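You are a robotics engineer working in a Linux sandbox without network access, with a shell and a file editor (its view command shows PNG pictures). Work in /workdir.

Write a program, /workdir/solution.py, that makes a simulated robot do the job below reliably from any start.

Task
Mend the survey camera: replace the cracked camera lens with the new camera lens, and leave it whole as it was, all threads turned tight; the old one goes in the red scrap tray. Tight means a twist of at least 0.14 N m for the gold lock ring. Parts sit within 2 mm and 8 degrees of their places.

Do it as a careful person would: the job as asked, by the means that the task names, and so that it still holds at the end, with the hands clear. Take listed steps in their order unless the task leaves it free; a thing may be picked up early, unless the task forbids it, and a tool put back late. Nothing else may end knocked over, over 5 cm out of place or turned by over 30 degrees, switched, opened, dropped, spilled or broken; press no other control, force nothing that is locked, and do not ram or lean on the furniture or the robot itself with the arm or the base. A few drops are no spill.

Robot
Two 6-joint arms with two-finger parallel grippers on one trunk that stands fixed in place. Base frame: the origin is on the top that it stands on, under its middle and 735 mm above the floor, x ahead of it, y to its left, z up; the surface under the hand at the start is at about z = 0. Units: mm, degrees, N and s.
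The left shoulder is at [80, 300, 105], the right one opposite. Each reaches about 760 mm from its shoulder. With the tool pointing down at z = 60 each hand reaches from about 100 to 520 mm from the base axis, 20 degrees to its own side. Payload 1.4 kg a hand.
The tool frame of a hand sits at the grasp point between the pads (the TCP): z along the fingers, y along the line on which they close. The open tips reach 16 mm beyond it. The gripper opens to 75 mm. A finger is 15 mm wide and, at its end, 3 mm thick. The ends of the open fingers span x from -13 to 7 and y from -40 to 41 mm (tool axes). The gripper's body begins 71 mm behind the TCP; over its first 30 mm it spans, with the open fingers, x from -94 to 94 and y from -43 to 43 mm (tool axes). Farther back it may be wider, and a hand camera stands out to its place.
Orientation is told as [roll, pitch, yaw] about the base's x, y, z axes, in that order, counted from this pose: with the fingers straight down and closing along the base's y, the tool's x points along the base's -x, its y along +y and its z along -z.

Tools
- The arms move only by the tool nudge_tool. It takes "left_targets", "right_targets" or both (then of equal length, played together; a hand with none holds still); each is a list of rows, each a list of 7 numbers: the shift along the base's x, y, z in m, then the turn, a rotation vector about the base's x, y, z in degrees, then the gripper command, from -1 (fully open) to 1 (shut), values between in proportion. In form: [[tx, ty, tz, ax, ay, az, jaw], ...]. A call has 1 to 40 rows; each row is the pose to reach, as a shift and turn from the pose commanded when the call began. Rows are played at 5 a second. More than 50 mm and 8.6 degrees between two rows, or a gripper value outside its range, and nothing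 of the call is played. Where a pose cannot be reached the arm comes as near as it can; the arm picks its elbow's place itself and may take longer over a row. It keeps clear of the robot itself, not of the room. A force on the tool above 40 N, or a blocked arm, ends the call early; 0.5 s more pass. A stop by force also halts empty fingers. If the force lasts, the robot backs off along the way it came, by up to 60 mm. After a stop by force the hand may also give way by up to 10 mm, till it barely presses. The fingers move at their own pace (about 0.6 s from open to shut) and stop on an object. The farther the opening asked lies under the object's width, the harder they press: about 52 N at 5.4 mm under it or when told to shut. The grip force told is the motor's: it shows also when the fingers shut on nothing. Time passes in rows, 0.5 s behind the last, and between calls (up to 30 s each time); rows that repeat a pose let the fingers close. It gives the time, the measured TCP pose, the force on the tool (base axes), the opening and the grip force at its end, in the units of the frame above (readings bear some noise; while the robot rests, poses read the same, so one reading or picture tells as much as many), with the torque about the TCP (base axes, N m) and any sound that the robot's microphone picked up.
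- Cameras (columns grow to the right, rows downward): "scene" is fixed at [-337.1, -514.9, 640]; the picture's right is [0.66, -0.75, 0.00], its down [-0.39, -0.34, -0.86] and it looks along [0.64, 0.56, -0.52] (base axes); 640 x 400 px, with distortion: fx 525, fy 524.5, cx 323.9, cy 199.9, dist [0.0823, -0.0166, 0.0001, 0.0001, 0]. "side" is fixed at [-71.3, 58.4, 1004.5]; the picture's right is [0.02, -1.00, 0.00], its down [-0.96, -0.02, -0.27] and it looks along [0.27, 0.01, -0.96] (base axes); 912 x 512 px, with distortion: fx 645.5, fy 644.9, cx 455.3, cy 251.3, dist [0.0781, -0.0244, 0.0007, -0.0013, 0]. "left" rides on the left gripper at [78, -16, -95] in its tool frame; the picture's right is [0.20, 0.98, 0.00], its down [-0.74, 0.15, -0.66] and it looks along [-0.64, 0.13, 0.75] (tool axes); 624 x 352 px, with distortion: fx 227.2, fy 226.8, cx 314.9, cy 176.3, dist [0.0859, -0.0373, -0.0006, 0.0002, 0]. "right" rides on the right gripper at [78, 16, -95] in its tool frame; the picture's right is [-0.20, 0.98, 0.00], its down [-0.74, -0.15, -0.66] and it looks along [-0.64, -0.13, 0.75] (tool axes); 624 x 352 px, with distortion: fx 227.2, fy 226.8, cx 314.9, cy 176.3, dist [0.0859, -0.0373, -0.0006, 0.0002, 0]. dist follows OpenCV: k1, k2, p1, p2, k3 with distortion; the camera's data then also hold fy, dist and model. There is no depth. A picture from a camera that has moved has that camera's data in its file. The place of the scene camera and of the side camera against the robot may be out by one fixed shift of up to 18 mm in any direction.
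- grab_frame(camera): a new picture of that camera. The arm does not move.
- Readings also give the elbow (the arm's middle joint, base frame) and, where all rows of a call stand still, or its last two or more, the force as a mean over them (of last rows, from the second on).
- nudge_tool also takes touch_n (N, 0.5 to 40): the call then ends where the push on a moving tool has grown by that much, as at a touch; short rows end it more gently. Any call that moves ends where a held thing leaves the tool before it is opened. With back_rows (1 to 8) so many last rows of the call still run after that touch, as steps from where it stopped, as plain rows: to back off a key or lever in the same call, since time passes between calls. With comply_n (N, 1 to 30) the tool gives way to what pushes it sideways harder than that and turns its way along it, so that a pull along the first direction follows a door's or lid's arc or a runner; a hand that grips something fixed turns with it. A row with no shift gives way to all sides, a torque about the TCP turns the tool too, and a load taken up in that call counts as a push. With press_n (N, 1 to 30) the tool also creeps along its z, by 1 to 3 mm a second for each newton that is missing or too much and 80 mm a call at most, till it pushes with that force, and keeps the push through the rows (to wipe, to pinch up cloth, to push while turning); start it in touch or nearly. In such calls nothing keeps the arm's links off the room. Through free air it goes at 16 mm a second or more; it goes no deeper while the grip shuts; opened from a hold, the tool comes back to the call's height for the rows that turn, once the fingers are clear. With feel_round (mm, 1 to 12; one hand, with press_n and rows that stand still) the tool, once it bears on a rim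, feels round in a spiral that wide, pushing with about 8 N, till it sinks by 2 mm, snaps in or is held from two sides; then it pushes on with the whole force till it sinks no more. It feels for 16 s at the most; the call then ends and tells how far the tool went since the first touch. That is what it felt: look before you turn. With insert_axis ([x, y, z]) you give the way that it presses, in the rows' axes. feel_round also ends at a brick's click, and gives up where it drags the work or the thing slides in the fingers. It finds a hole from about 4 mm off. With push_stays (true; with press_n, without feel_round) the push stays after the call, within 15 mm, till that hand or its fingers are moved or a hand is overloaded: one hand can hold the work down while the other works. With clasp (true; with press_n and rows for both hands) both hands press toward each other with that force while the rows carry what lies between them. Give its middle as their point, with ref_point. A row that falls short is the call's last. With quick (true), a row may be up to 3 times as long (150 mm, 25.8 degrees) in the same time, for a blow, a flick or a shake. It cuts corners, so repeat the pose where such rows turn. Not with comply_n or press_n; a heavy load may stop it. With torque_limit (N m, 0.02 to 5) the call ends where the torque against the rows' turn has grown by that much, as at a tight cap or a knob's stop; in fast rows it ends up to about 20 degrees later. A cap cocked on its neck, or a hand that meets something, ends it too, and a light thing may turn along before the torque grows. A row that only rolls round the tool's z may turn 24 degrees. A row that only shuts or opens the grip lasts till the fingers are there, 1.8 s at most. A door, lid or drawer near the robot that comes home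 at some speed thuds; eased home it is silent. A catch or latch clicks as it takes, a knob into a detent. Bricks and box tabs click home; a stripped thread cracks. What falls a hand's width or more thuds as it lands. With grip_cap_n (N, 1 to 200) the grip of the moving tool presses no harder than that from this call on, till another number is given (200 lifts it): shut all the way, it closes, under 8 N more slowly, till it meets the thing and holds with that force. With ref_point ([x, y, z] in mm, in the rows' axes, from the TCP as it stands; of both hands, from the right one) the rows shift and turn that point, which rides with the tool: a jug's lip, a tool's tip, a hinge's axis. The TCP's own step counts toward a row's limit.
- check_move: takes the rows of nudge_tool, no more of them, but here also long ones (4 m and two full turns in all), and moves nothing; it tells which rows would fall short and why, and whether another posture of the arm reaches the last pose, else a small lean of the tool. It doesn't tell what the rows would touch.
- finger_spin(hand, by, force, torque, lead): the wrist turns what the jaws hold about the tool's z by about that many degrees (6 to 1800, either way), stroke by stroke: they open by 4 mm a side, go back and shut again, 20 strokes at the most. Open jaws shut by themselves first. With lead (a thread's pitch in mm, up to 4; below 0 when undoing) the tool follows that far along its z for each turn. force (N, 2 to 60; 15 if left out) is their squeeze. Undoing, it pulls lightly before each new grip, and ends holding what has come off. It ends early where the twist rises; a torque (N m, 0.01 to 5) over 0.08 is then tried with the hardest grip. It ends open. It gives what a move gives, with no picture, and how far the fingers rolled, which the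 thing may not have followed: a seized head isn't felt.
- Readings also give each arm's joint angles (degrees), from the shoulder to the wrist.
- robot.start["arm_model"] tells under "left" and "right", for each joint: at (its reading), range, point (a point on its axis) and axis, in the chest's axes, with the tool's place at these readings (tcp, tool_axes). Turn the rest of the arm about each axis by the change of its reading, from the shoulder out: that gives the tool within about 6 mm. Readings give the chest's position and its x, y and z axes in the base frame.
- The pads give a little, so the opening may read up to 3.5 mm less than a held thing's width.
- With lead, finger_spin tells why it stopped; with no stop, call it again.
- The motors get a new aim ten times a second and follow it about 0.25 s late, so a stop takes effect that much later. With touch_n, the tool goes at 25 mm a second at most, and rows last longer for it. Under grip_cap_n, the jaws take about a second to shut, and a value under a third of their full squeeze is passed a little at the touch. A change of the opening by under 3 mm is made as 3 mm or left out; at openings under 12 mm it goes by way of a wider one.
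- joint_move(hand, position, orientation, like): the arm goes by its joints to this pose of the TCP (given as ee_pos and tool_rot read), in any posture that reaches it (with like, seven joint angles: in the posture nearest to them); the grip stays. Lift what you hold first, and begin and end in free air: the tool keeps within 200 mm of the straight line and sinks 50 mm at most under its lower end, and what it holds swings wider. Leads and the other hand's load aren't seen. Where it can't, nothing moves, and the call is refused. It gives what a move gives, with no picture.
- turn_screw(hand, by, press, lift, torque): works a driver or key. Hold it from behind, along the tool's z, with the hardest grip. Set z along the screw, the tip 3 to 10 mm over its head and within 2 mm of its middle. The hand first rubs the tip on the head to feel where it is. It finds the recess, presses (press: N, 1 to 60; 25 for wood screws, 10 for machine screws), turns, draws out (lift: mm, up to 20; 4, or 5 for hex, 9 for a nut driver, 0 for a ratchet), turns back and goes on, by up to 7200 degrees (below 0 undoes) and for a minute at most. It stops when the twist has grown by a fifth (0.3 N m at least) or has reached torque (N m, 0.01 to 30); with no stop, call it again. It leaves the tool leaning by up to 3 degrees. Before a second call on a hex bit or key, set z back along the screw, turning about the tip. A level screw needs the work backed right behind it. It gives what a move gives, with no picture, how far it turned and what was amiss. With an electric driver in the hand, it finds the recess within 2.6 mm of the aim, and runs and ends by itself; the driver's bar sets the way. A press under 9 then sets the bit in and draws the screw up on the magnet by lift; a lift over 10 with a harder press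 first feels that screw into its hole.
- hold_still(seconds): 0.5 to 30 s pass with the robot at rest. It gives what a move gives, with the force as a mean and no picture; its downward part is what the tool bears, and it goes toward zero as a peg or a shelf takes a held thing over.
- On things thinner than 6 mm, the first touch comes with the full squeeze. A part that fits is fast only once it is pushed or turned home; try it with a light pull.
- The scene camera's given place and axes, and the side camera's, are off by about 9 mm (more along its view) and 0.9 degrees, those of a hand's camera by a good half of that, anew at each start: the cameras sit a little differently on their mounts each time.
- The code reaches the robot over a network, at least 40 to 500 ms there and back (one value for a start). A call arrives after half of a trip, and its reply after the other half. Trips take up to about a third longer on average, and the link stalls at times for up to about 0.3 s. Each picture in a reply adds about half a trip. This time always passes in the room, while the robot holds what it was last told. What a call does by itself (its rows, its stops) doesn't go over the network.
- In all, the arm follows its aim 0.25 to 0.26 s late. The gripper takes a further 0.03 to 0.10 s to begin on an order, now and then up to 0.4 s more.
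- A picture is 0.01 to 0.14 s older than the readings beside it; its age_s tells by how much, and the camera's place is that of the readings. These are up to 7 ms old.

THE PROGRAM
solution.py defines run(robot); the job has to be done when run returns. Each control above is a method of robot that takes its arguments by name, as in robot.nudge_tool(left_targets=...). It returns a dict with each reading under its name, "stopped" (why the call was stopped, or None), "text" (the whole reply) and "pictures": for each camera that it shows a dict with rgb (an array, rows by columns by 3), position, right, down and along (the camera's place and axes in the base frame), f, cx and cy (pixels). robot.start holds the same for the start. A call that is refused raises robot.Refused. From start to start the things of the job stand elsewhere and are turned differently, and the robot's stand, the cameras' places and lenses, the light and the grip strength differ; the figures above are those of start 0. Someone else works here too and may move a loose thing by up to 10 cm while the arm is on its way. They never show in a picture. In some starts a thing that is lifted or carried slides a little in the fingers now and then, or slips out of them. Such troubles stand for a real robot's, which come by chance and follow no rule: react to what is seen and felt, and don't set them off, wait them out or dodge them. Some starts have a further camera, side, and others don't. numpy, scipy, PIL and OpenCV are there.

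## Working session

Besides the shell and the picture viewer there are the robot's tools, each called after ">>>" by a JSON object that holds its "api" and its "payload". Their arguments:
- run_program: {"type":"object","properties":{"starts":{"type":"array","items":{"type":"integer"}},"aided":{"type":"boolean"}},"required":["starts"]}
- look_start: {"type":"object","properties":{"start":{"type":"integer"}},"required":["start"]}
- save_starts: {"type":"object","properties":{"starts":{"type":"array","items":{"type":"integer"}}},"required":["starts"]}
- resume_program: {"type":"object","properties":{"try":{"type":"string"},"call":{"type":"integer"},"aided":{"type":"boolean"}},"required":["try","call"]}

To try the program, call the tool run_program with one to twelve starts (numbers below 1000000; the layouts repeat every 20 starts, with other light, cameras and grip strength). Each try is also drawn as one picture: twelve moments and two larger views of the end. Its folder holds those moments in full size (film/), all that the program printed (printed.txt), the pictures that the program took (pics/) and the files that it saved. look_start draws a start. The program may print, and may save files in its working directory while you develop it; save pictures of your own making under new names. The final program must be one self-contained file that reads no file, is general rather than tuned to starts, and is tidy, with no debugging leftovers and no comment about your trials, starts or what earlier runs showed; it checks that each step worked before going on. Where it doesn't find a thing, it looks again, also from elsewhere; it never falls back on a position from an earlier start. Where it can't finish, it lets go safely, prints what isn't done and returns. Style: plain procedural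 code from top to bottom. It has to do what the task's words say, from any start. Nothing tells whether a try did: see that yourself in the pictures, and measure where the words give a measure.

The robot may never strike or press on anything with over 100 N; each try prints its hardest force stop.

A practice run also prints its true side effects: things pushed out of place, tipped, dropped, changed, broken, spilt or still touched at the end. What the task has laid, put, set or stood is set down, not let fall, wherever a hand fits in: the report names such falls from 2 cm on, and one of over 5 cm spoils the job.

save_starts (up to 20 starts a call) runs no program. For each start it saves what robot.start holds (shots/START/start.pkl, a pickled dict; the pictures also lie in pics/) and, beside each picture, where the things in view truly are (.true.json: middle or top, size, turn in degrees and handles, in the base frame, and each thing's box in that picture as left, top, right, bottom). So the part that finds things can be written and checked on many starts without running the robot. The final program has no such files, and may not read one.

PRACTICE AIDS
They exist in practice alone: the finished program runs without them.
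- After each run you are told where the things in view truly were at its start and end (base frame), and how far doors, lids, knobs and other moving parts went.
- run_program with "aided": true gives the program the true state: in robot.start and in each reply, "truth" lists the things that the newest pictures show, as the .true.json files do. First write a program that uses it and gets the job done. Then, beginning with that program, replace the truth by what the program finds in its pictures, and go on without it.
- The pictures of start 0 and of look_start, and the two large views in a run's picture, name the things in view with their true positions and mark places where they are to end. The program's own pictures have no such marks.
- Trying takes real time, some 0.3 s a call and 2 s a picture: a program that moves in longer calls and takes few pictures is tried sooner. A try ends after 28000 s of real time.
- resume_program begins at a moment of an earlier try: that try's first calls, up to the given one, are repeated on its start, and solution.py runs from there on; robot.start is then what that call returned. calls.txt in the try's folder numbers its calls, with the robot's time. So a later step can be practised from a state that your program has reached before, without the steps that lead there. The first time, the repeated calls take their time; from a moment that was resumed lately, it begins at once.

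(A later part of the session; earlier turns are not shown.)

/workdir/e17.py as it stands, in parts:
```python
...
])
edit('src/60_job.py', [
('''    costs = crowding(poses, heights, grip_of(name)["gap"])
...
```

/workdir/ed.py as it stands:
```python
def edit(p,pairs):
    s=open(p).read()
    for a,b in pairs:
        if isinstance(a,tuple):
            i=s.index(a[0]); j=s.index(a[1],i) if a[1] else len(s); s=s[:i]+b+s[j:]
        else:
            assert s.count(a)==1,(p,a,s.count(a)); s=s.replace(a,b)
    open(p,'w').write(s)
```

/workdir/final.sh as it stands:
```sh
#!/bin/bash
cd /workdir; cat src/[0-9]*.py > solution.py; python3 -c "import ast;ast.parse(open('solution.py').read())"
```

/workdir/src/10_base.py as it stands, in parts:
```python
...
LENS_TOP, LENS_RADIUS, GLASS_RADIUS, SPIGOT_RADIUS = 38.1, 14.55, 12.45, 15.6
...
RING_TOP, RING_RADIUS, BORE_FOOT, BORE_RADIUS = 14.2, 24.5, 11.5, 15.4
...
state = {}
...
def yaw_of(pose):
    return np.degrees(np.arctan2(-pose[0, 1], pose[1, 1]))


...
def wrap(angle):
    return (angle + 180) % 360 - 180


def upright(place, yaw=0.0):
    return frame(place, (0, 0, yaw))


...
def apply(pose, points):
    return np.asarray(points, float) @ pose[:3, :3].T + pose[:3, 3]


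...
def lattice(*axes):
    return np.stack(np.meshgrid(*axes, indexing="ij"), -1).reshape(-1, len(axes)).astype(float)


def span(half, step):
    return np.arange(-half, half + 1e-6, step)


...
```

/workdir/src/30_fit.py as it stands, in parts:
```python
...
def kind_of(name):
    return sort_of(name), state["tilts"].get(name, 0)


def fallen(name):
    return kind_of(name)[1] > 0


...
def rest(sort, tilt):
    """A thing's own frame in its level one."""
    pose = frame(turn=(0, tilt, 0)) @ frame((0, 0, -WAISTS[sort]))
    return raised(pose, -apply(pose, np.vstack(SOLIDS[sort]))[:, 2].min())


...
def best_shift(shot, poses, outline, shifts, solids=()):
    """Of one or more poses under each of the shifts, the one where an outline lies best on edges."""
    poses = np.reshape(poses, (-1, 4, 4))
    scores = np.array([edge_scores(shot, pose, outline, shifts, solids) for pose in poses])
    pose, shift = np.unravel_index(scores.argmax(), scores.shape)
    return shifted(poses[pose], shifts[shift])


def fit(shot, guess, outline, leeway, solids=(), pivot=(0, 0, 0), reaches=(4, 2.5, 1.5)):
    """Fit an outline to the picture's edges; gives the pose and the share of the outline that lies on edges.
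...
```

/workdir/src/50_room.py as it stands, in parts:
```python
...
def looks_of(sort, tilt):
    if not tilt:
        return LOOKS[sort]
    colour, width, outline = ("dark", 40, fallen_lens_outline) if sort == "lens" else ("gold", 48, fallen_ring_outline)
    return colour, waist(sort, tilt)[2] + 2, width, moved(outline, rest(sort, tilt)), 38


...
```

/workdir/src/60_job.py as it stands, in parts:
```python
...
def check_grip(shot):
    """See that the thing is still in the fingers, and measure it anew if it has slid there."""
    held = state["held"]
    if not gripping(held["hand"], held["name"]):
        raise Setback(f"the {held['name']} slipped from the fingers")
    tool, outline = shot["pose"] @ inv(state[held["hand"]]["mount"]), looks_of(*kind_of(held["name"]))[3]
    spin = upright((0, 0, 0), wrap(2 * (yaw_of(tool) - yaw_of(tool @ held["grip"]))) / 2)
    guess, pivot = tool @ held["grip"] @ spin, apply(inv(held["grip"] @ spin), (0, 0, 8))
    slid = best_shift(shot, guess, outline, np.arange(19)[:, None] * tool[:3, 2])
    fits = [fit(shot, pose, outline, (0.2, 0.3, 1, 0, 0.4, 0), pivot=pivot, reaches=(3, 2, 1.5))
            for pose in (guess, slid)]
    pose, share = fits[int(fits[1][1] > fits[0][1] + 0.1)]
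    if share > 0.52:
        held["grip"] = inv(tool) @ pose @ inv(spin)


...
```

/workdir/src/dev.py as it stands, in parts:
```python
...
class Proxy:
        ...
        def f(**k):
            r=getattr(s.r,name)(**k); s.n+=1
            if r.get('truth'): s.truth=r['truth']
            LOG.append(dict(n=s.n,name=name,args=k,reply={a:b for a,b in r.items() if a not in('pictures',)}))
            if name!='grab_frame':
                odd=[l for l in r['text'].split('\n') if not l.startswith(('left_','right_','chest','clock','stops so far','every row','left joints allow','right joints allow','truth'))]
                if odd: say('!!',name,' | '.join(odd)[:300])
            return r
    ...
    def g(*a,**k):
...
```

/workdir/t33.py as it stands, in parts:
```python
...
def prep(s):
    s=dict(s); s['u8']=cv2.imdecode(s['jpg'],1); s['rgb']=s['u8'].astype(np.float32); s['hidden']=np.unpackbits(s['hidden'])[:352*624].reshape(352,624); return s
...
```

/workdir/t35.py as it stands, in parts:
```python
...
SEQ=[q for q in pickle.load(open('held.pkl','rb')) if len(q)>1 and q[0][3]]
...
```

```bash
cd /workdir && cat > t38.py <<'E'
from t35 import *
def fits_of(shot,held):
    tool, outline = shot["pose"] @ inv(shot['mount']), looks_of(*kind_of(held["name"]))[3]
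    spin = upright((0, 0, 0), wrap(2 * (yaw_of(tool) - yaw_of(tool @ held["grip"]))) / 2)
    guess, pivot = tool @ held["grip"] @ spin, apply(inv(held["grip"] @ spin), (0, 0, 8))
    searches = [np.zeros((1,3)), lattice([0],[0],np.arange(19)), lattice(span(5,1),[0],span(3,1))]
    fits = [fit(shot, best_shift(shot, guess, outline, sh @ tool[:3,:3].T), outline, (0.2, 0.3, 1, 0, 0.4, 0), pivot=pivot, reaches=(3, 2, 1.5)) for sh in searches]
    return [(inv(tool) @ p @ inv(spin),s) for p,s in fits]
for q in SEQ:
    s0=q[0][2]; held=dict(s0['held']); name=held['name']
    state.clear(); state['tilts']=s0.get('tilts',{}); mid=np.array([0,0,RING_TOP/2 if name=='ring' else LENS_TOP/2])
    own=rest(*kind_of(name))
    if abs(kind_of(name)[1]-q[0][3]['tilt'])>8 or fallen(name): continue
    off=np.array(q[0][3]['centre'])-apply(held['from']@own,mid)
    for r,i,s,o in q[1:]:
        if not o or abs(s['gap']-s0['gap'])>3: continue
        s=prep(s); F=fits_of(s,held); sh=np.array([f[1] for f in F])
        E=[apply(s['pose']@inv(s['mount'])@g@own,mid)+off-o['centre'] for g in [held['grip']]+[f[0] for f in F]]
        k=np.argmax(sh[:2]-[0,.1])
        if sh[2]>max(sh[:2].max()+.15,.52) or sh[k]<.4: print(r[5:8]+r[14:],i,name,sh,'t',o['tilt'],' '.join('%.1f,%.1f'%(norm(e[:2]),e[2]) for e in E))
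        if sh[k]>.52: held['grip']=F[k][0]
E
python3 t38.py
```

```text
01921 24 old lens [0.1  0.15 0.17] t 1 0.2,16.5 0.5,18.0 2.0,7.9 2.4,14.1
01921 25 old lens [0.12 0.12 0.13] t 1 0.7,16.5 1.0,18.2 1.0,18.2 5.9,15.8
02523 29 ring [0.37 0.43 0.79] t 1 2.2,-0.8 1.8,-3.4 2.5,-7.5 1.3,2.8
02928 26 old lens [0.04 0.26 0.44] t 0 2.0,2.3 2.1,1.9 4.2,-3.7 0.4,-0.1
02928 27 old lens [0.07 0.44 0.64] t 1 2.2,2.9 2.1,3.2 4.3,-3.1 0.9,0.6
02928 28 old lens [0.35 0.48 0.65] t 0 2.0,3.1 1.5,0.1 4.0,-3.0 1.0,1.2
03149 136 ring [0.28 0.48 0.82] t 4 3.1,0.1 2.9,-1.2 3.4,-5.7 1.1,-0.9
03149 137 ring [0.32 0.46 0.79] t 4 2.3,0.5 1.9,-0.8 2.6,-4.8 0.2,-0.4
03157 17 ring [0.59 0.56 0.76] t 0 2.9,0.8 2.6,-1.6 3.4,-2.4 0.8,0.5
03368 21 ring [0.77 0.77 0.95] t 2 2.8,-2.6 2.0,-1.8 2.0,-1.8 1.0,-0.8
03369 26 old lens [0.39 0.39 0.39] t 1 1.1,0.1 1.2,0.1 1.2,0.1 1.2,0.1
03577 37 new lens [0.39 0.39 0.24] t 0 0.5,1.0 0.4,1.0 0.4,1.0 3.3,-2.1
03582 42 ring [0.   0.2  0.99] t 0 1.7,-1.5 1.9,-2.0 1.7,-12.4 3.6,-0.3
03582 43 ring [0.   0.18 0.92] t 1 1.7,-1.9 1.9,-2.4 3.8,-15.7 3.0,-0.7
03582 44 ring [0.01 0.12 0.84] t 0 1.5,-0.9 1.9,-0.6 4.1,-14.4 3.7,0.3
03582 45 ring [0.15 0.15 0.16] t 16 0.7,-2.0 0.6,-3.2 0.6,-3.2 3.9,2.4
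03582 46 ring [0.14 0.14 0.17] t 16 0.6,-2.5 0.8,-3.1 0.8,-3.1 3.2,-5.2
03582 47 ring [0.13 0.13 0.16] t 16 0.9,-2.7 0.8,-4.6 0.8,-4.6 3.3,-6.2
03582 48 ring [0.13 0.13 0.16] t 16 0.8,-2.2 0.8,-3.2 0.8,-3.2 4.1,-4.5
03582 49 ring [0.12 0.12 0.2 ] t 16 2.2,-2.4 1.9,-1.2 1.9,-1.2 3.5,2.2
03582 50 ring [0.12 0.12 0.13] t 17 1.4,-1.9 1.5,-3.3 1.5,-3.3 3.7,-5.0
```

```bash
cd /workdir && cp -r src old/src7 && python3 - <<'E'
from ed import edit
edit('src/60_job.py',[('''    slid = best_shift(shot, guess, outline, np.arange(19)[:, None] * tool[:3, 2])
    fits = [fit(shot, pose, outline, (0.2, 0.3, 1, 0, 0.4, 0), pivot=pivot, reaches=(3, 2, 1.5))
            for pose in (guess, slid)]
    pose, share = fits[int(fits[1][1] > fits[0][1] + 0.1)]
''','''    slides = lattice([0], [0], np.arange(19)), lattice(span(5, 1), [0], span(3, 1))
    guesses = [guess] + [best_shift(shot, guess, outline, shifts @ tool[:3, :3].T) for shifts in slides]
    fits = [fit(shot, pose, outline, (0.2, 0.3, 1, 0, 0.4, 0), pivot=pivot, reaches=(3, 2, 1.5)) for pose in guesses]
    pose, share = fits[np.argmax(np.array([share for _, share in fits]) - (0, 0.1, 0.2))]
''')])
E
./final.sh && awk 'length>120' solution.py | wc -l; wc -l solution.py; python3 -m pyflakes solution.py 2>&1 | head; grep -n -i "truth\|open(\|pickle\|print(" solution.py
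```

```text
0
1826 solution.py
python3.13: No module named pyflakes
1823:        print("Done: the new lens is locked in, and the cracked one lies in the tray.")
1825:        print(f"Stopped: {trouble}. Not done: {'; '.join(words for words, _ in steps)}.")
```

>>> {"api": "run_program", "payload": {"starts": [100,101,102,103,104,105,106,107,108,109], "aided": false}}

```text
start 100: the program ran to its end; ended at 1047 s after 665 calls; force stops 1, the hardest at 41 N; side effects: none; picture: runs/036_start100/film.png
truly, at the start (base frame, mm): new camera lens middle [150.0, 25.0, 20.0], turned 8.0 degrees; gold lock ring middle [230.0, 100.0, 79.0], turned -90.0 degrees; cracked camera lens middle [230.0, 100.0, 83.0], turned -90.0 degrees; optic scrap top [200.0, -135.0, 4.0], turned -94.0 degrees; black cell carrier middle [470.0, -420.0, 49.0], turned -100.0 degrees; leaflet middle [512.0, 142.0, 133.0], turned -90.0 degrees; red motor arm middle [570.0, -220.0, 25.0], turned 170.0 degrees; red scrap tray middle [200.0, -135.0, 15.0], turned -94.0 degrees
truly, at the end (base frame, mm): new camera lens middle [230.0, 100.0, 83.0], turned -91.0 degrees; gold lock ring middle [230.0, 100.0, 79.0], turned 137.0 degrees; cracked camera lens middle [211.0, -112.0, 24.0], turned 149.0 degrees; optic scrap top [200.0, -135.0, 4.0], turned -94.0 degrees; black cell carrier middle [470.0, -420.0, 49.0], turned -100.0 degrees; red scrap tray middle [200.0, -135.0, 15.0], turned -94.0 degrees; leaflet middle [512.0, 142.0, 133.0], turned -90.0 degrees; red motor arm middle [570.0, -220.0, 25.0], turned 170.0 degrees
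Done: the new lens is locked in, and the cracked one lies in the tray.

start 101: the program ran to its end; ended at 695 s after 371 calls; force stops 0; side effects: none; picture: runs/036_start101/film.png
truly, at the start (base frame, mm): new camera lens middle [236.0, 198.0, 20.0], turned -1.0 degrees; gold lock ring middle [280.0, 50.0, 79.0], turned -90.0 degrees; cracked camera lens middle [280.0, 50.0, 83.0], turned -90.0 degrees; optic scrap top [250.0, -185.0, 4.0], turned -94.0 degrees; leaflet middle [490.0, 147.0, 133.0], turned -87.0 degrees; red scrap tray middle [250.0, -185.0, 15.0], turned -94.0 degrees; red motor arm middle [620.0, -270.0, 25.0], turned 170.0 degrees; black cell carrier middle [520.0, -470.0, 49.0], turned -100.0 degrees
truly, at the end (base frame, mm): new camera lens middle [280.0, 50.0, 83.0], turned -91.0 degrees; gold lock ring middle [280.0, 50.0, 79.0], turned 138.0 degrees; cracked camera lens middle [261.0, -168.0, 24.0], turned -105.0 degrees; optic scrap top [250.0, -185.0, 4.0], turned -94.0 degrees; red scrap tray middle [250.0, -185.0, 15.0], turned -94.0 degrees; black cell carrier middle [520.0, -470.0, 49.0], turned -100.0 degrees; leaflet middle [490.0, 147.0, 133.0], turned -87.0 degrees; red motor arm middle [620.0, -270.0, 25.0], turned 170.0 degrees
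Done: the new lens is locked in, and the cracked one lies in the tray.

start 102: the program ran to its end; ended at 634 s after 405 calls; force stops 0; side effects: none; picture: runs/036_start102/film.png
truly, at the start (base frame, mm): new camera lens middle [360.0, 117.0, 20.0], turned -19.0 degrees; gold lock ring middle [380.0, 0.0, 79.0], turned -90.0 degrees; cracked camera lens middle [380.0, 0.0, 83.0], turned -90.0 degrees; optic scrap top [350.0, -235.0, 4.0], turned -94.0 degrees; red scrap tray middle [350.0, -235.0, 15.0], turned -94.0 degrees; red motor arm middle [720.0, -320.0, 25.0], turned 170.0 degrees; black cell carrier middle [620.0, -520.0, 49.0], turned -100.0 degrees; leaflet middle [614.0, 3.0, 133.0], turned -96.0 degrees
truly, at the end (base frame, mm): new camera lens middle [380.0, 0.0, 83.0], turned -91.0 degrees; gold lock ring middle [380.0, 0.0, 79.0], turned 135.0 degrees; cracked camera lens middle [350.0, -213.0, 24.0], turned -109.0 degrees; optic scrap top [350.0, -235.0, 4.0], turned -94.0 degrees; red scrap tray middle [350.0, -235.0, 15.0], turned -94.0 degrees; black cell carrier middle [620.0, -520.0, 49.0], turned -100.0 degrees
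Done: the new lens is locked in, and the cracked one lies in the tray.

start 103: the program ran to its end; ended at 592 s after 375 calls; force stops 0; side effects: none; picture: runs/036_start103/film.png
truly, at the start (base frame, mm): new camera lens middle [111.0, 144.0, 20.0], turned -161.0 degrees; gold lock ring middle [280.0, 100.0, 79.0], turned -90.0 degrees; cracked camera lens middle [280.0, 100.0, 83.0], turned -90.0 degrees; optic scrap top [250.0, -135.0, 4.0], turned -94.0 degrees; black cell carrier middle [520.0, -420.0, 49.0], turned -100.0 degrees; red motor arm middle [620.0, -220.0, 25.0], turned 170.0 degrees; red scrap tray middle [250.0, -135.0, 15.0], turned -94.0 degrees; leaflet middle [580.0, 92.0, 133.0], turned -86.0 degrees
truly, at the end (base frame, mm): new camera lens middle [280.0, 100.0, 83.0], turned -90.0 degrees; gold lock ring middle [280.0, 100.0, 79.0], turned 135.0 degrees; cracked camera lens middle [261.0, -113.0, 24.0], turned -111.0 degrees; optic scrap top [250.0, -135.0, 4.0], turned -94.0 degrees; black cell carrier middle [520.0, -420.0, 49.0], turned -100.0 degrees; red scrap tray middle [250.0, -135.0, 15.0], turned -94.0 degrees; red motor arm middle [620.0, -220.0, 25.0], turned 170.0 degrees
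Done: the new lens is locked in, and the cracked one lies in the tray.

start 104: the program ran to its end; ended at 646 s after 394 calls; force stops 0; side effects: none; picture: runs/036_start104/film.png
truly, at the start (base frame, mm): new camera lens middle [238.0, 47.0, 20.0], turned 61.0 degrees; gold lock ring middle [330.0, 0.0, 79.0], turned -90.0 degrees; cracked camera lens middle [330.0, 0.0, 83.0], turned -90.0 degrees; optic scrap top [300.0, -235.0, 4.0], turned -94.0 degrees; red scrap tray middle [300.0, -235.0, 15.0], turned -94.0 degrees; red motor arm middle [670.0, -320.0, 25.0], turned 170.0 degrees; black cell carrier middle [570.0, -520.0, 49.0], turned -100.0 degrees; leaflet middle [588.0, -41.0, 133.0], turned -106.0 degrees
truly, at the end (base frame, mm): new camera lens middle [330.0, 0.0, 83.0], turned -89.0 degrees; gold lock ring middle [330.0, 0.0, 79.0], turned 138.0 degrees; cracked camera lens middle [308.0, -215.0, 24.0], turned -119.0 degrees; optic scrap top [300.0, -235.0, 4.0], turned -94.0 degrees; red scrap tray middle [300.0, -235.0, 15.0], turned -94.0 degrees; black cell carrier middle [570.0, -520.0, 49.0], turned -100.0 degrees
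Done: the new lens is locked in, and the cracked one lies in the tray.

start 105: the program ran to its end; ended at 608 s after 363 calls; force stops 0; side effects: none; picture: runs/036_start105/film.png
truly, at the start (base frame, mm): new camera lens middle [219.0, 158.0, 20.0], turned -130.0 degrees; gold lock ring middle [230.0, 0.0, 79.0], turned -90.0 degrees; cracked camera lens middle [230.0, 0.0, 83.0], turned -90.0 degrees; optic scrap top [200.0, -235.0, 4.0], turned -94.0 degrees; red motor arm middle [570.0, -320.0, 25.0], turned 170.0 degrees; red scrap tray middle [200.0, -235.0, 15.0], turned -94.0 degrees; black cell carrier middle [470.0, -520.0, 49.0], turned -100.0 degrees; leaflet middle [452.0, 8.0, 133.0], turned -94.0 degrees
truly, at the end (base frame, mm): new camera lens middle [230.0, 0.0, 83.0], turned -90.0 degrees; gold lock ring middle [230.0, 0.0, 79.0], turned 134.0 degrees; cracked camera lens middle [209.0, -213.0, 24.0], turned -159.0 degrees; optic scrap top [200.0, -235.0, 4.0], turned -94.0 degrees; red scrap tray middle [200.0, -235.0, 15.0], turned -94.0 degrees; black cell carrier middle [470.0, -520.0, 49.0], turned -100.0 degrees; red motor arm middle [570.0, -320.0, 25.0], turned 170.0 degrees
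Done: the new lens is locked in, and the cracked one lies in the tray.

start 106: the program ran to its end; ended at 961 s after 602 calls; force stops 0; side effects: none; picture: runs/036_start106/film.png
truly, at the start (base frame, mm): new camera lens middle [316.0, 100.0, 20.0], turned 109.0 degrees; gold lock ring middle [280.0, -50.0, 79.0], turned -90.0 degrees; cracked camera lens middle [280.0, -50.0, 83.0], turned -90.0 degrees; optic scrap top [250.0, -285.0, 4.0], turned -94.0 degrees; red scrap tray middle [250.0, -285.0, 15.0], turned -94.0 degrees; red motor arm middle [620.0, -370.0, 25.0], turned 170.0 degrees; leaflet middle [555.0, 64.0, 133.0], turned -84.0 degrees; black cell carrier middle [520.0, -570.0, 49.0], turned -100.0 degrees
truly, at the end (base frame, mm): new camera lens middle [280.0, -50.0, 83.0], turned -88.0 degrees; gold lock ring middle [280.0, -50.0, 79.0], turned 38.0 degrees; cracked camera lens middle [259.0, -263.0, 24.0], turned -121.0 degrees; optic scrap top [250.0, -285.0, 4.0], turned -94.0 degrees; red scrap tray middle [250.0, -285.0, 15.0], turned -94.0 degrees; black cell carrier middle [520.0, -570.0, 49.0], turned -100.0 degrees; red motor arm middle [620.0, -370.0, 25.0], turned 170.0 degrees
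Done: the new lens is locked in, and the cracked one lies in the tray.

start 107: the program ran to its end; ended at 654 s after 387 calls; force stops 0; side effects: none; picture: runs/036_start107/film.png
truly, at the start (base frame, mm): new camera lens middle [205.0, 228.0, 20.0], turned -74.0 degrees; gold lock ring middle [230.0, 100.0, 79.0], turned -90.0 degrees; cracked camera lens middle [230.0, 100.0, 83.0], turned -90.0 degrees; optic scrap top [200.0, -135.0, 4.0], turned -94.0 degrees; black cell carrier middle [470.0, -420.0, 49.0], turned -100.0 degrees; red motor arm middle [570.0, -220.0, 25.0], turned 170.0 degrees; leaflet middle [478.0, 120.0, 133.0], turned -76.0 degrees; red scrap tray middle [200.0, -135.0, 15.0], turned -94.0 degrees
truly, at the end (base frame, mm): new camera lens middle [230.0, 100.0, 83.0], turned -90.0 degrees; gold lock ring middle [230.0, 100.0, 79.0], turned 103.0 degrees; cracked camera lens middle [201.0, -112.0, 24.0], turned -112.0 degrees; optic scrap top [200.0, -135.0, 4.0], turned -94.0 degrees; black cell carrier middle [470.0, -420.0, 49.0], turned -100.0 degrees; red scrap tray middle [200.0, -135.0, 15.0], turned -94.0 degrees; leaflet middle [478.0, 120.0, 133.0], turned -76.0 degrees; red motor arm middle [570.0, -220.0, 25.0], turned 170.0 degrees
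Done: the new lens is locked in, and the cracked one lies in the tray.

start 108: the program ran to its end; ended at 718 s after 435 calls; force stops 0; side effects: none; picture: runs/036_start108/film.png
truly, at the start (base frame, mm): new camera lens middle [269.0, 199.0, 20.0], turned 62.0 degrees; gold lock ring middle [380.0, 0.0, 79.0], turned -90.0 degrees; cracked camera lens middle [380.0, 0.0, 83.0], turned -90.0 degrees; optic scrap top [350.0, -235.0, 4.0], turned -94.0 degrees; red scrap tray middle [350.0, -235.0, 15.0], turned -94.0 degrees; leaflet middle [555.0, 46.0, 133.0], turned -97.0 degrees; red motor arm middle [720.0, -320.0, 25.0], turned 170.0 degrees; black cell carrier middle [620.0, -520.0, 49.0], turned -100.0 degrees
truly, at the end (base frame, mm): new camera lens middle [380.0, 0.0, 83.0], turned -91.0 degrees; gold lock ring middle [380.0, 0.0, 79.0], turned 135.0 degrees; cracked camera lens middle [364.0, -236.0, 24.0], turned -123.0 degrees; optic scrap top [342.0, -240.0, 4.0], turned -93.0 degrees; red scrap tray middle [342.0, -240.0, 15.0], turned -93.0 degrees; black cell carrier middle [620.0, -520.0, 49.0], turned -100.0 degrees
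Done: the new lens is locked in, and the cracked one lies in the tray.

start 109: the program ran to its end; ended at 637 s after 392 calls; force stops 0; side effects: none; picture: runs/036_start109/film.png
truly, at the start (base frame, mm): new camera lens middle [265.0, 277.0, 20.0], turned 115.0 degrees; gold lock ring middle [230.0, 50.0, 79.0], turned -90.0 degrees; cracked camera lens middle [230.0, 50.0, 83.0], turned -90.0 degrees; optic scrap top [200.0, -185.0, 4.0], turned -94.0 degrees; red motor arm middle [570.0, -270.0, 25.0], turned 170.0 degrees; black cell carrier middle [470.0, -470.0, 49.0], turned -100.0 degrees; leaflet middle [492.0, 176.0, 133.0], turned -71.0 degrees; red scrap tray middle [200.0, -185.0, 15.0], turned -94.0 degrees
truly, at the end (base frame, mm): new camera lens middle [230.0, 50.0, 83.0], turned -91.0 degrees; gold lock ring middle [230.0, 50.0, 79.0], turned 108.0 degrees; cracked camera lens middle [195.0, -162.0, 24.0], turned 149.0 degrees; optic scrap top [200.0, -185.0, 4.0], turned -94.0 degrees; black cell carrier middle [470.0, -470.0, 49.0], turned -100.0 degrees; red scrap tray middle [200.0, -185.0, 15.0], turned -94.0 degrees; leaflet middle [492.0, 176.0, 133.0], turned -71.0 degrees; red motor arm middle [570.0, -270.0, 25.0], turned 170.0 degrees
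Done: the new lens is locked in, and the cracked one lies in the tray.
```

```bash
cd /workdir && for r in runs/03[0135]_start*; do [ -f $r/log.txt ] && echo -n "$(basename $r|cut -c1-3,10-):$(grep -o 'gold\[[^]]*\] y[-0-9]*' $r/log.txt | tail -1 | sed 's/.* y//') "; done; echo; ls runs/036_start100; head -5 runs/036_start100/calls.txt; tail -3 runs/036_start100/calls.txt
```

```text
03041:140 03042:141 03044:139 03045:131 03046:113 03047:140 03050:137 03052:99 03053:31 03054:144 03057:97 03058:77 03140:129 03143:120 03148:135 03149:-138 03151:137 03152:108 03155:96 03156:28 03157:134 03159:98 03360:135 03361:93 03362:126 03363:132 03364:141 03365:104 03366:121 03367:138 03368:138 03369:122 03370:140 03371:137 03572:134 03573:30 03574:141 03575:130 03576:116 03577:133 03578:77 03579:112 03580:130 03581:137 03582:139 03583:132 
calls.txt
film
film.png
pics
printed.txt
solution.py
1 3.2 s nudge_tool
2 3.3 s grab_frame
3 6.2 s nudge_tool
4 6.3 s grab_frame
5 9.2 s nudge_tool
663 1041.2 s nudge_tool
664 1046.1 s nudge_tool
665 1046.8 s nudge_tool
```

View /workdir/runs/036_start100/film.png

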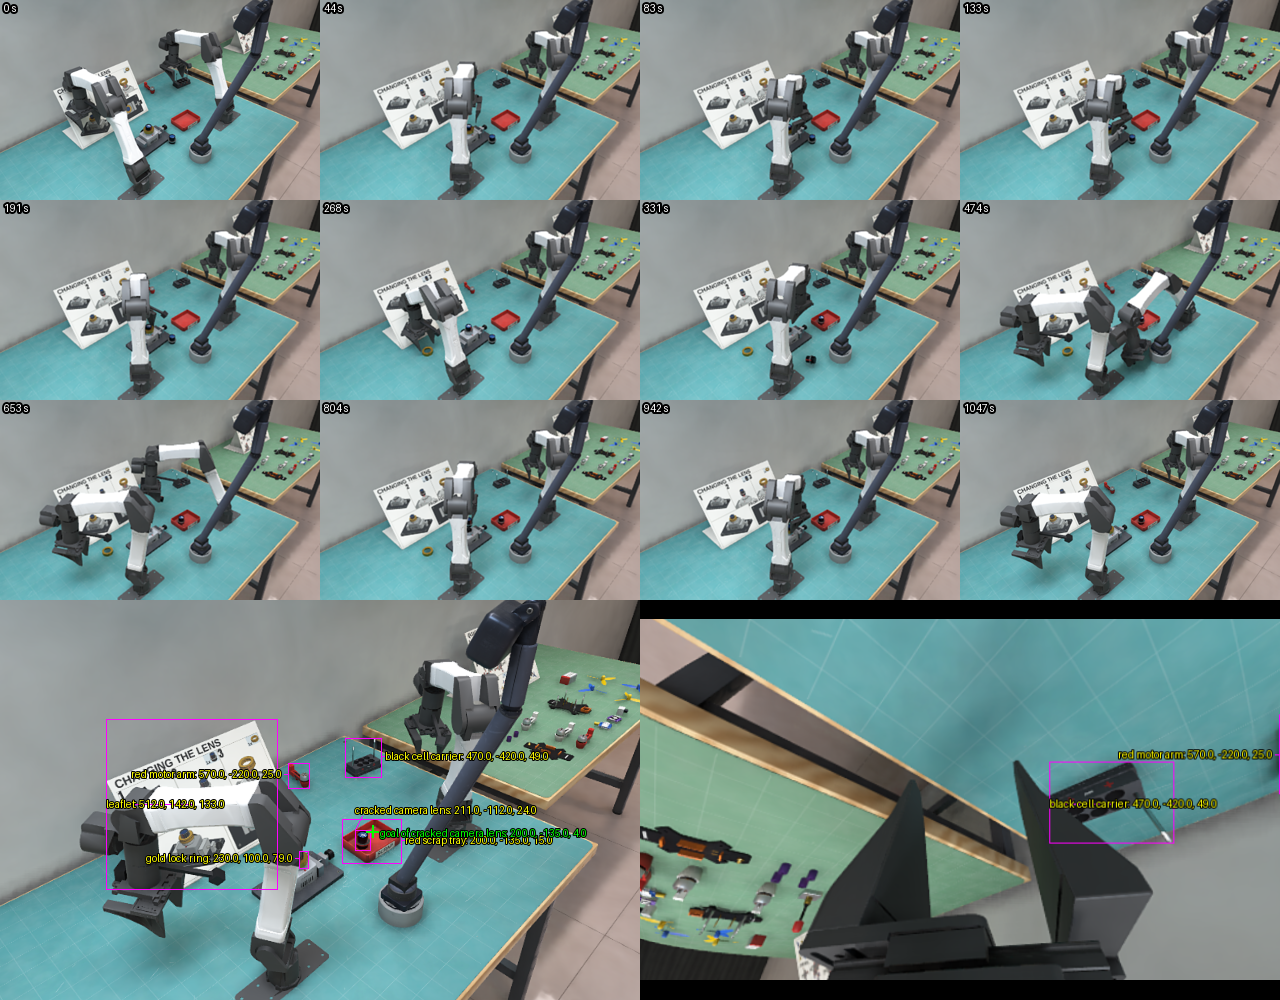

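```bash
cd /workdir && cat > t39.py <<'E'
import glob,re
rows=[]
for r in sorted(glob.glob('runs/03[01345]_start*')):
    try: L=open(r+'/log.txt').read().split('\n')
    except: continue
    k=[i for i,l in enumerate(L) if re.match(r'\s*\d+\s+screw_down',l)]
    if not k: continue
    y=lambda l: re.search(r'gold\[[^]]*\] y(-?\d+)',l)
    before=[int(y(l).group(1)) for l in L[:k[-1]] if y(l)][-1]
    after=[int(y(l).group(1)) for l in L[k[-1]:] if y(l)]
    tw=[float(l.split('->')[1]) for l in L[k[-1]:] if 'twist_on' in l]
    sw=sum(float(re.search(r'-> \(([\d.]+)',l).group(1)) for l in L[k[-1]:] if re.search(r'swing \w+ -\d+ -2.50|swing \w+ -1.50',l))
    rows.append((before%360,after[-1]%360,round(sw),tw[-3:],r[5:8]+r[14:]))
for x in sorted(rows): print(*x)
E
python3 t39.py
```

```text
30 30 1085 [0.16, 0.27, 0.44] 03573
31 31 1085 [0.28, 0.41, 0.57] 03053
75 75 1092 [-0.01, -0.02, -0.04] 0342
87 86 1091 [-0.07, -0.02, -0.0] 03461
96 96 1083 [0.27, 0.5, 0.56] 03155
111 28 1160 [0.22, 0.41, 0.55] 03156
122 121 1085 [0.29, 0.32, 0.32] 03366
123 122 1084 [0.26, 0.41, 0.38] 03369
129 129 1086 [0.27, 0.4, 0.4] 03140
130 113 1095 [0.28, 0.4, 0.58] 03046
130 130 1081 [0.3, 0.27, 0.46] 03575
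131 130 1091 [0.31, 0.42, 0.58] 03580
131 131 1086 [0.3, 0.41, 0.61] 03045
132 97 1117 [0.31, 0.42, 0.55] 03057
132 98 1117 [0.33, 0.55, 0.73] 03159
132 132 1081 [0.32, 0.48, 0.61] 03363
132 132 1083 [0.28, 0.3, 0.6] 03583
133 112 1101 [0.27, 0.24, 0.43] 03579
134 133 1084 [0.31, 0.4, 0.43] 03577
134 134 1081 [0.27, 0.53, 0.64] 03157
135 77 1138 [0.25, 0.3, 0.55] 03578
135 104 1111 [0.31, 0.61, 0.73] 03365
135 120 1098 [0.26, 0.48, 0.52] 03143
135 134 1085 [0.27, 0.43, 0.43] 03572
135 135 1087 [0.34, 0.54, 0.48] 03148
136 135 1087 [0.3, 0.52, 0.66] 03360
137 137 1081 [0.19, 0.48, 0.66] 03050
137 137 1081 [0.29, 0.41, 0.61] 03151
138 77 1141 [0.26, 0.47, 0.65] 03058
138 137 1080 [0.3, 0.57, 0.76] 03371
138 137 1088 [0.31, 0.29, 0.49] 03581
139 138 1085 [0.27, 0.41, 0.61] 03367
139 138 1095 [0.26, 0.49, 0.57] 03368
140 139 1087 [0.3, 0.5, 0.6] 03044
140 139 1094 [0.35, 0.45, 0.54] 03582
140 140 1082 [0.28, 0.58, 0.71] 03370
140 140 1083 [0.28, 0.41, 0.63] 03047
140 140 1086 [0.29, 0.33, 0.38] 03041
141 116 1107 [0.22, 0.41, 0.61] 03576
141 126 1106 [0.32, 0.39, 0.51] 03362
141 141 1082 [0.23, 0.29, 0.54] 03574
141 141 1083 [0.24, 0.37, 0.51] 03042
141 141 1084 [0.31, 0.54, 0.63] 03364
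144 144 1085 [0.22, 0.37, 0.38] 03054
149 93 1135 [0.28, 0.56, 0.79] 03361
260 222 1126 [0.25, 0.46, 0.58] 03149
```

```bash
cd /workdir && cp solution.py final_v1.py && md5sum solution.py && cat mk.sh && cat src/tight.py && ./mk.sh
```

```text
2b336b1713016e83f208faa7f883527f  solution.py
#!/bin/bash
cd /workdir; cat src/[0-9]*.py src/dev.py src/${1:-exp}.py > solution.py; python3 -c "import ast;ast.parse(open('solution.py').read())"
def breakaway(tag):
    hand, lean, (first, last) = plan_strokes()
    go_round_ring(hand, lean, (first + last) / 2); grip_ring(hand, lean, first, True)
    y0=yaw_of(tool_pose(hand)); out=[]
    for k in range(14):
        swing(hand, 1.5 if k<8 else 8); out.append('%.0f:%.2f'%(wrap(yaw_of(tool_pose(hand))-y0),-twist_on(hand)))
    print(tag,' '.join(out)); note_turn(wrap(yaw_of(tool_pose(hand))-y0))
    set_gap(hand, GRIPS["ring"]["gap"]); out=[]
    for k in range(3): swing(hand, 3); out.append('%.2f'%-twist_on(hand))
    print(' open',' '.join(out)); draw_back(hand,18)
_tro=take_ring_off
def take_ring_off(): breakaway('as found'); _tro()
_lnl=lock_new_lens
def lock_new_lens(): _lnl(); breakaway('as left')
_run=run
def run(robot): devrun(robot,_run)
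```

>>> {"api": "run_program", "payload": {"starts": [100,106,108], "aided": true}}

```text
start 100: the program ran to its end; ended at 604 s after 392 calls; force stops 0; side effects: none; picture: runs/037_start100/film.png
truly, at the start (base frame, mm): new camera lens middle [150.0, 25.0, 20.0], turned 8.0 degrees; gold lock ring middle [230.0, 100.0, 79.0], turned -90.0 degrees; cracked camera lens middle [230.0, 100.0, 83.0], turned -90.0 degrees; optic scrap top [200.0, -135.0, 4.0], turned -94.0 degrees; black cell carrier middle [470.0, -420.0, 49.0], turned -100.0 degrees; leaflet middle [512.0, 142.0, 133.0], turned -90.0 degrees; red motor arm middle [570.0, -220.0, 25.0], turned 170.0 degrees; red scrap tray middle [200.0, -135.0, 15.0], turned -94.0 degrees
truly, at the end (base frame, mm): new camera lens middle [230.0, 100.0, 83.0], turned -91.0 degrees; gold lock ring middle [230.0, 100.0, 79.0], turned 141.0 degrees; cracked camera lens middle [202.0, -112.0, 24.0], turned 149.0 degrees; optic scrap top [200.0, -135.0, 4.0], turned -94.0 degrees; black cell carrier middle [470.0, -420.0, 49.0], turned -100.0 degrees; red scrap tray middle [200.0, -135.0, 15.0], turned -94.0 degrees; leaflet middle [512.0, 142.0, 133.0], turned -90.0 degrees; red motor arm middle [570.0, -220.0, 25.0], turned 170.0 degrees
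Done: the new lens is locked in, and the cracked one lies in the tray.
cpu 17 thread 18 setbacks ['stopped in row 2 (left hand): the hel']

start 106: the program ran to its end; ended at 631 s after 368 calls; force stops 0; side effects: none; picture: runs/037_start106/film.png
truly, at the start (base frame, mm): new camera lens middle [316.0, 100.0, 20.0], turned 109.0 degrees; gold lock ring middle [280.0, -50.0, 79.0], turned -90.0 degrees; cracked camera lens middle [280.0, -50.0, 83.0], turned -90.0 degrees; optic scrap top [250.0, -285.0, 4.0], turned -94.0 degrees; red scrap tray middle [250.0, -285.0, 15.0], turned -94.0 degrees; red motor arm middle [620.0, -370.0, 25.0], turned 170.0 degrees; leaflet middle [555.0, 64.0, 133.0], turned -84.0 degrees; black cell carrier middle [520.0, -570.0, 49.0], turned -100.0 degrees
truly, at the end (base frame, mm): new camera lens middle [280.0, -50.0, 83.0], turned -89.0 degrees; gold lock ring middle [280.0, -50.0, 79.0], turned 119.0 degrees; cracked camera lens middle [259.0, -265.0, 24.0], turned -130.0 degrees; optic scrap top [250.0, -285.0, 4.0], turned -94.0 degrees; red scrap tray middle [250.0, -285.0, 15.0], turned -94.0 degrees; black cell carrier middle [520.0, -570.0, 49.0], turned -100.0 degrees; red motor arm middle [620.0, -370.0, 25.0], turned 170.0 degrees
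Done: the new lens is locked in, and the cracked one lies in the tray.
cpu 14 thread 11 setbacks []

start 108: the program ran to its end; ended at 675 s after 409 calls; force stops 0; side effects: none; picture: runs/037_start108/film.png
truly, at the start (base frame, mm): new camera lens middle [269.0, 199.0, 20.0], turned 62.0 degrees; gold lock ring middle [380.0, 0.0, 79.0], turned -90.0 degrees; cracked camera lens middle [380.0, 0.0, 83.0], turned -90.0 degrees; optic scrap top [350.0, -235.0, 4.0], turned -94.0 degrees; red scrap tray middle [350.0, -235.0, 15.0], turned -94.0 degrees; leaflet middle [555.0, 46.0, 133.0], turned -97.0 degrees; red motor arm middle [720.0, -320.0, 25.0], turned 170.0 degrees; black cell carrier middle [620.0, -520.0, 49.0], turned -100.0 degrees
truly, at the end (base frame, mm): new camera lens middle [380.0, 0.0, 83.0], turned -91.0 degrees; gold lock ring middle [380.0, 0.0, 79.0], turned 95.0 degrees; cracked camera lens middle [358.0, -214.0, 24.0], turned -109.0 degrees; optic scrap top [350.0, -235.0, 4.0], turned -94.0 degrees; red scrap tray middle [350.0, -235.0, 15.0], turned -94.0 degrees; black cell carrier middle [620.0, -520.0, 49.0], turned -100.0 degrees
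Done: the new lens is locked in, and the cracked one lies in the tray.
cpu 21 thread 2 setbacks ["the ring is not where it was') share "]
```

```bash
cd /workdir && cp final_v1.py solution.py && cat > sheet.py <<'E'
import sys,glob,cv2,numpy as np,os
r,a,b=sys.argv[1],int(sys.argv[2]),int(sys.argv[3]); cols=int(sys.argv[4]) if len(sys.argv)>4 else 5
T={int(l.split()[0]):l.split()[1] for l in open('runs/%s/calls.txt'%r)}
F=[f for f in sorted(glob.glob('runs/%s/pics/*.png'%r)) if a<=int(os.path.basename(f)[:3])<=b]
ims=[]
for f in F:
    im=cv2.resize(cv2.imread(f),(312,176),interpolation=cv2.INTER_AREA); n=os.path.basename(f)[:-4]
    cv2.putText(im,'%s %ss'%(n,T.get(int(n[:3]),'')),(2,12),0,.45,(0,255,255),1); ims.append(im)
while len(ims)%cols: ims.append(ims[0]*0)
cv2.imwrite('sheet.png',np.vstack([np.hstack(ims[i:i+cols]) for i in range(0,len(ims),cols)])); print(len(F))
E
for s in 100 106 108; do echo $s: $(ls runs/036_start$s/pics | grep png | cut -c1-5 | tr '\n' ' '); done; python3 sheet.py 036_start108 130 260
```

```text
100: 000_l 000_r 000_s 000_s 002_l 005_l 007_l 012_r 015_r 017_r 021_r 030_l 032_l 035_l 042_l 068_l 096_l 123_l 146_l 152_l 157_l 164_l 168_l 170_l 183_l 187_l 193_l 197_l 202_l 205_l 207_l 223_l 229_l 231_l 234_l 237_l 240_l 247_l 250_l 254_l 257_l 261_l 264_l 271_r 274_r 281_l 291_r 293_r 302_r 308_r 312_r 319_r 321_r 339_r 343_r 346_r 351_l 354_l 361_r 363_r 373_r 378_r 381_r 388_r 391_r 395_r 400_l 405_r 407_r 417_r 419_r 423_r 428_r 430_r 439_r 446_l 448_l 460_l 462_l 466_l 471_l 473_l 483_l 487_l 489_l 499_l 501_l 505_l 507_l 509_l 511_l 529_l 532_l 536_l 538_l 543_l 547_l 550_l 554_l 559_l 571_l 575_l 577_l 582_l 585_l 589_l 592_l 597_l 613_l 617_l 619_l 621_l 627_l 646_l 671_l 694_l 712_l
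106: 000_l 000_r 000_s 000_s 002_l 005_l 007_l 011_r 014_r 016_r 020_r 025_r 027_r 030_r 037_r 064_r 096_r 125_r 146_r 150_r 156_r 163_r 170_r 173_r 178_r 180_r 189_r 191_r 205_r 210_r 214_r 219_r 221_r 234_r 239_l 244_l 246_l 257_l 262_l 267_l 271_l 273_l 285_l 290_l 292_l 306_l 308_l 313_l 315_l 318_l 320_l 340_l 342_l 355_l 357_l 362_l 365_l 367_l 369_l 387_l 390_l 394_l 396_l 399_l 401_l 405_l 408_l 411_l 424_l 430_r 437_r 440_r 445_r 448_r 450_r 458_r 464_r 466_r 471_r 474_r 478_r 482_r 485_r 499_r 505_l 507_l 512_l 515_l 520_l 524_l 527_l 541_l 549_r 551_r 553_r 561_r 580_r 606_r 631_r 649_r
108: 000_l 000_r 000_s 000_s 002_l 005_l 007_l 011_r 014_r 016_r 020_r 028_l 032_l 036_l 039_l 041_l 051_l 079_l 109_l 140_l 160_l 166_l 168_l 175_l 180_l 182_l 195_l 203_r 207_r 210_r 216_r 223_r 227_r 231_r 234_r 242_r 245_r 249_r 252_r 255_r 269_r 277_r 280_r 287_l 289_l 294_l 299_l 302_l 306_l 312_l 325_l 331_l 333_l 338_l 342_l 347_l 351_l 355_l 371_l 375_l 377_l 380_l 388_l 407_l 434_l 458_l 477_l
21
```

View /workdir/sheet.png

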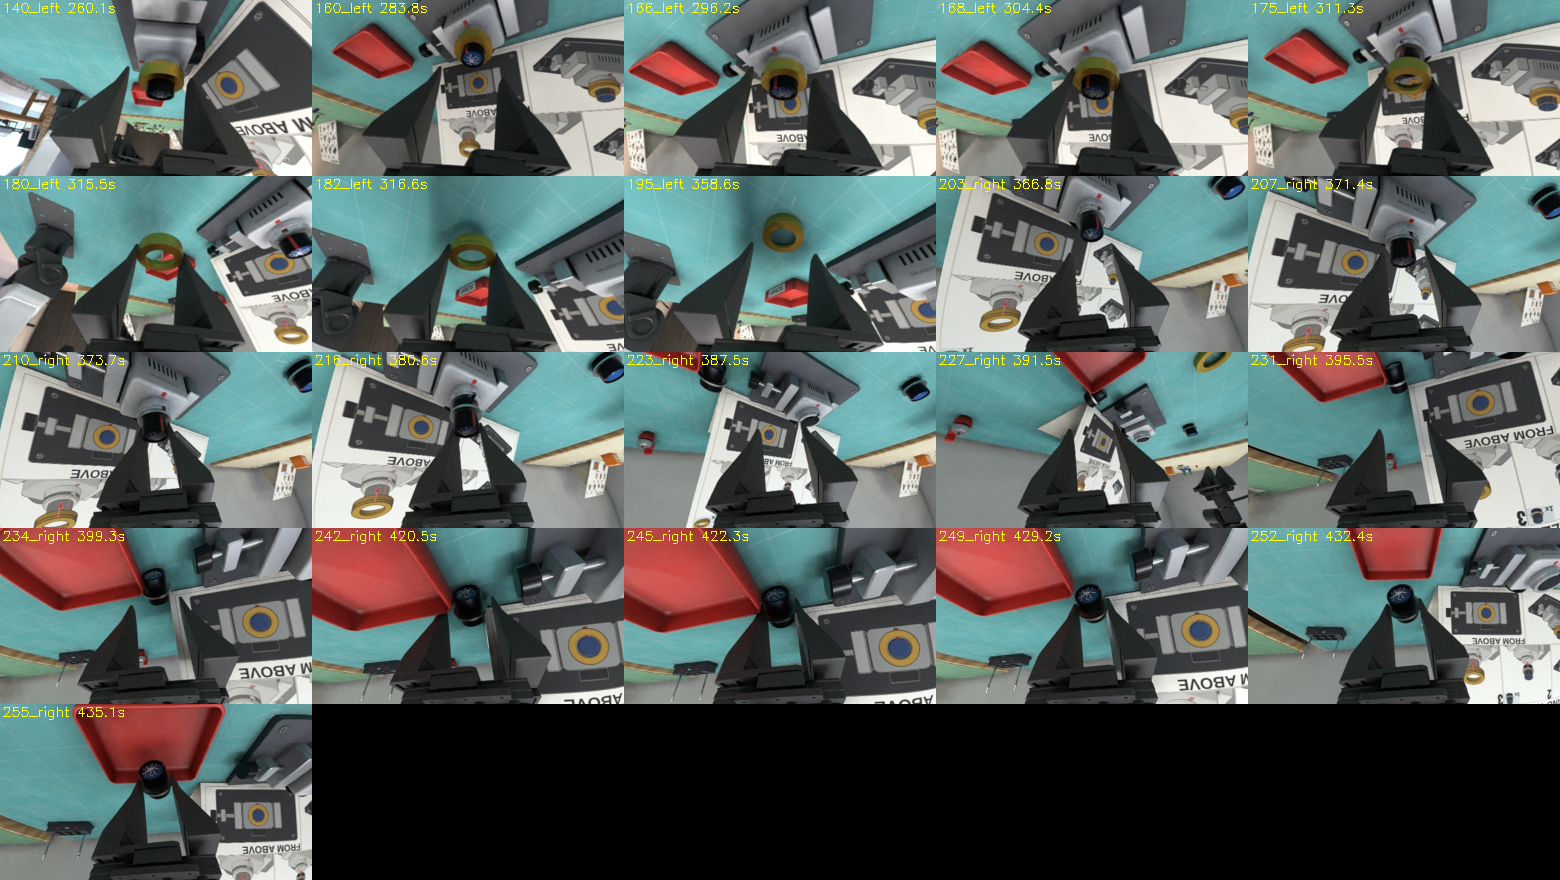

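```bash
cd /workdir && python3 sheet.py 036_start100 229 475 7
```

```text
50
```

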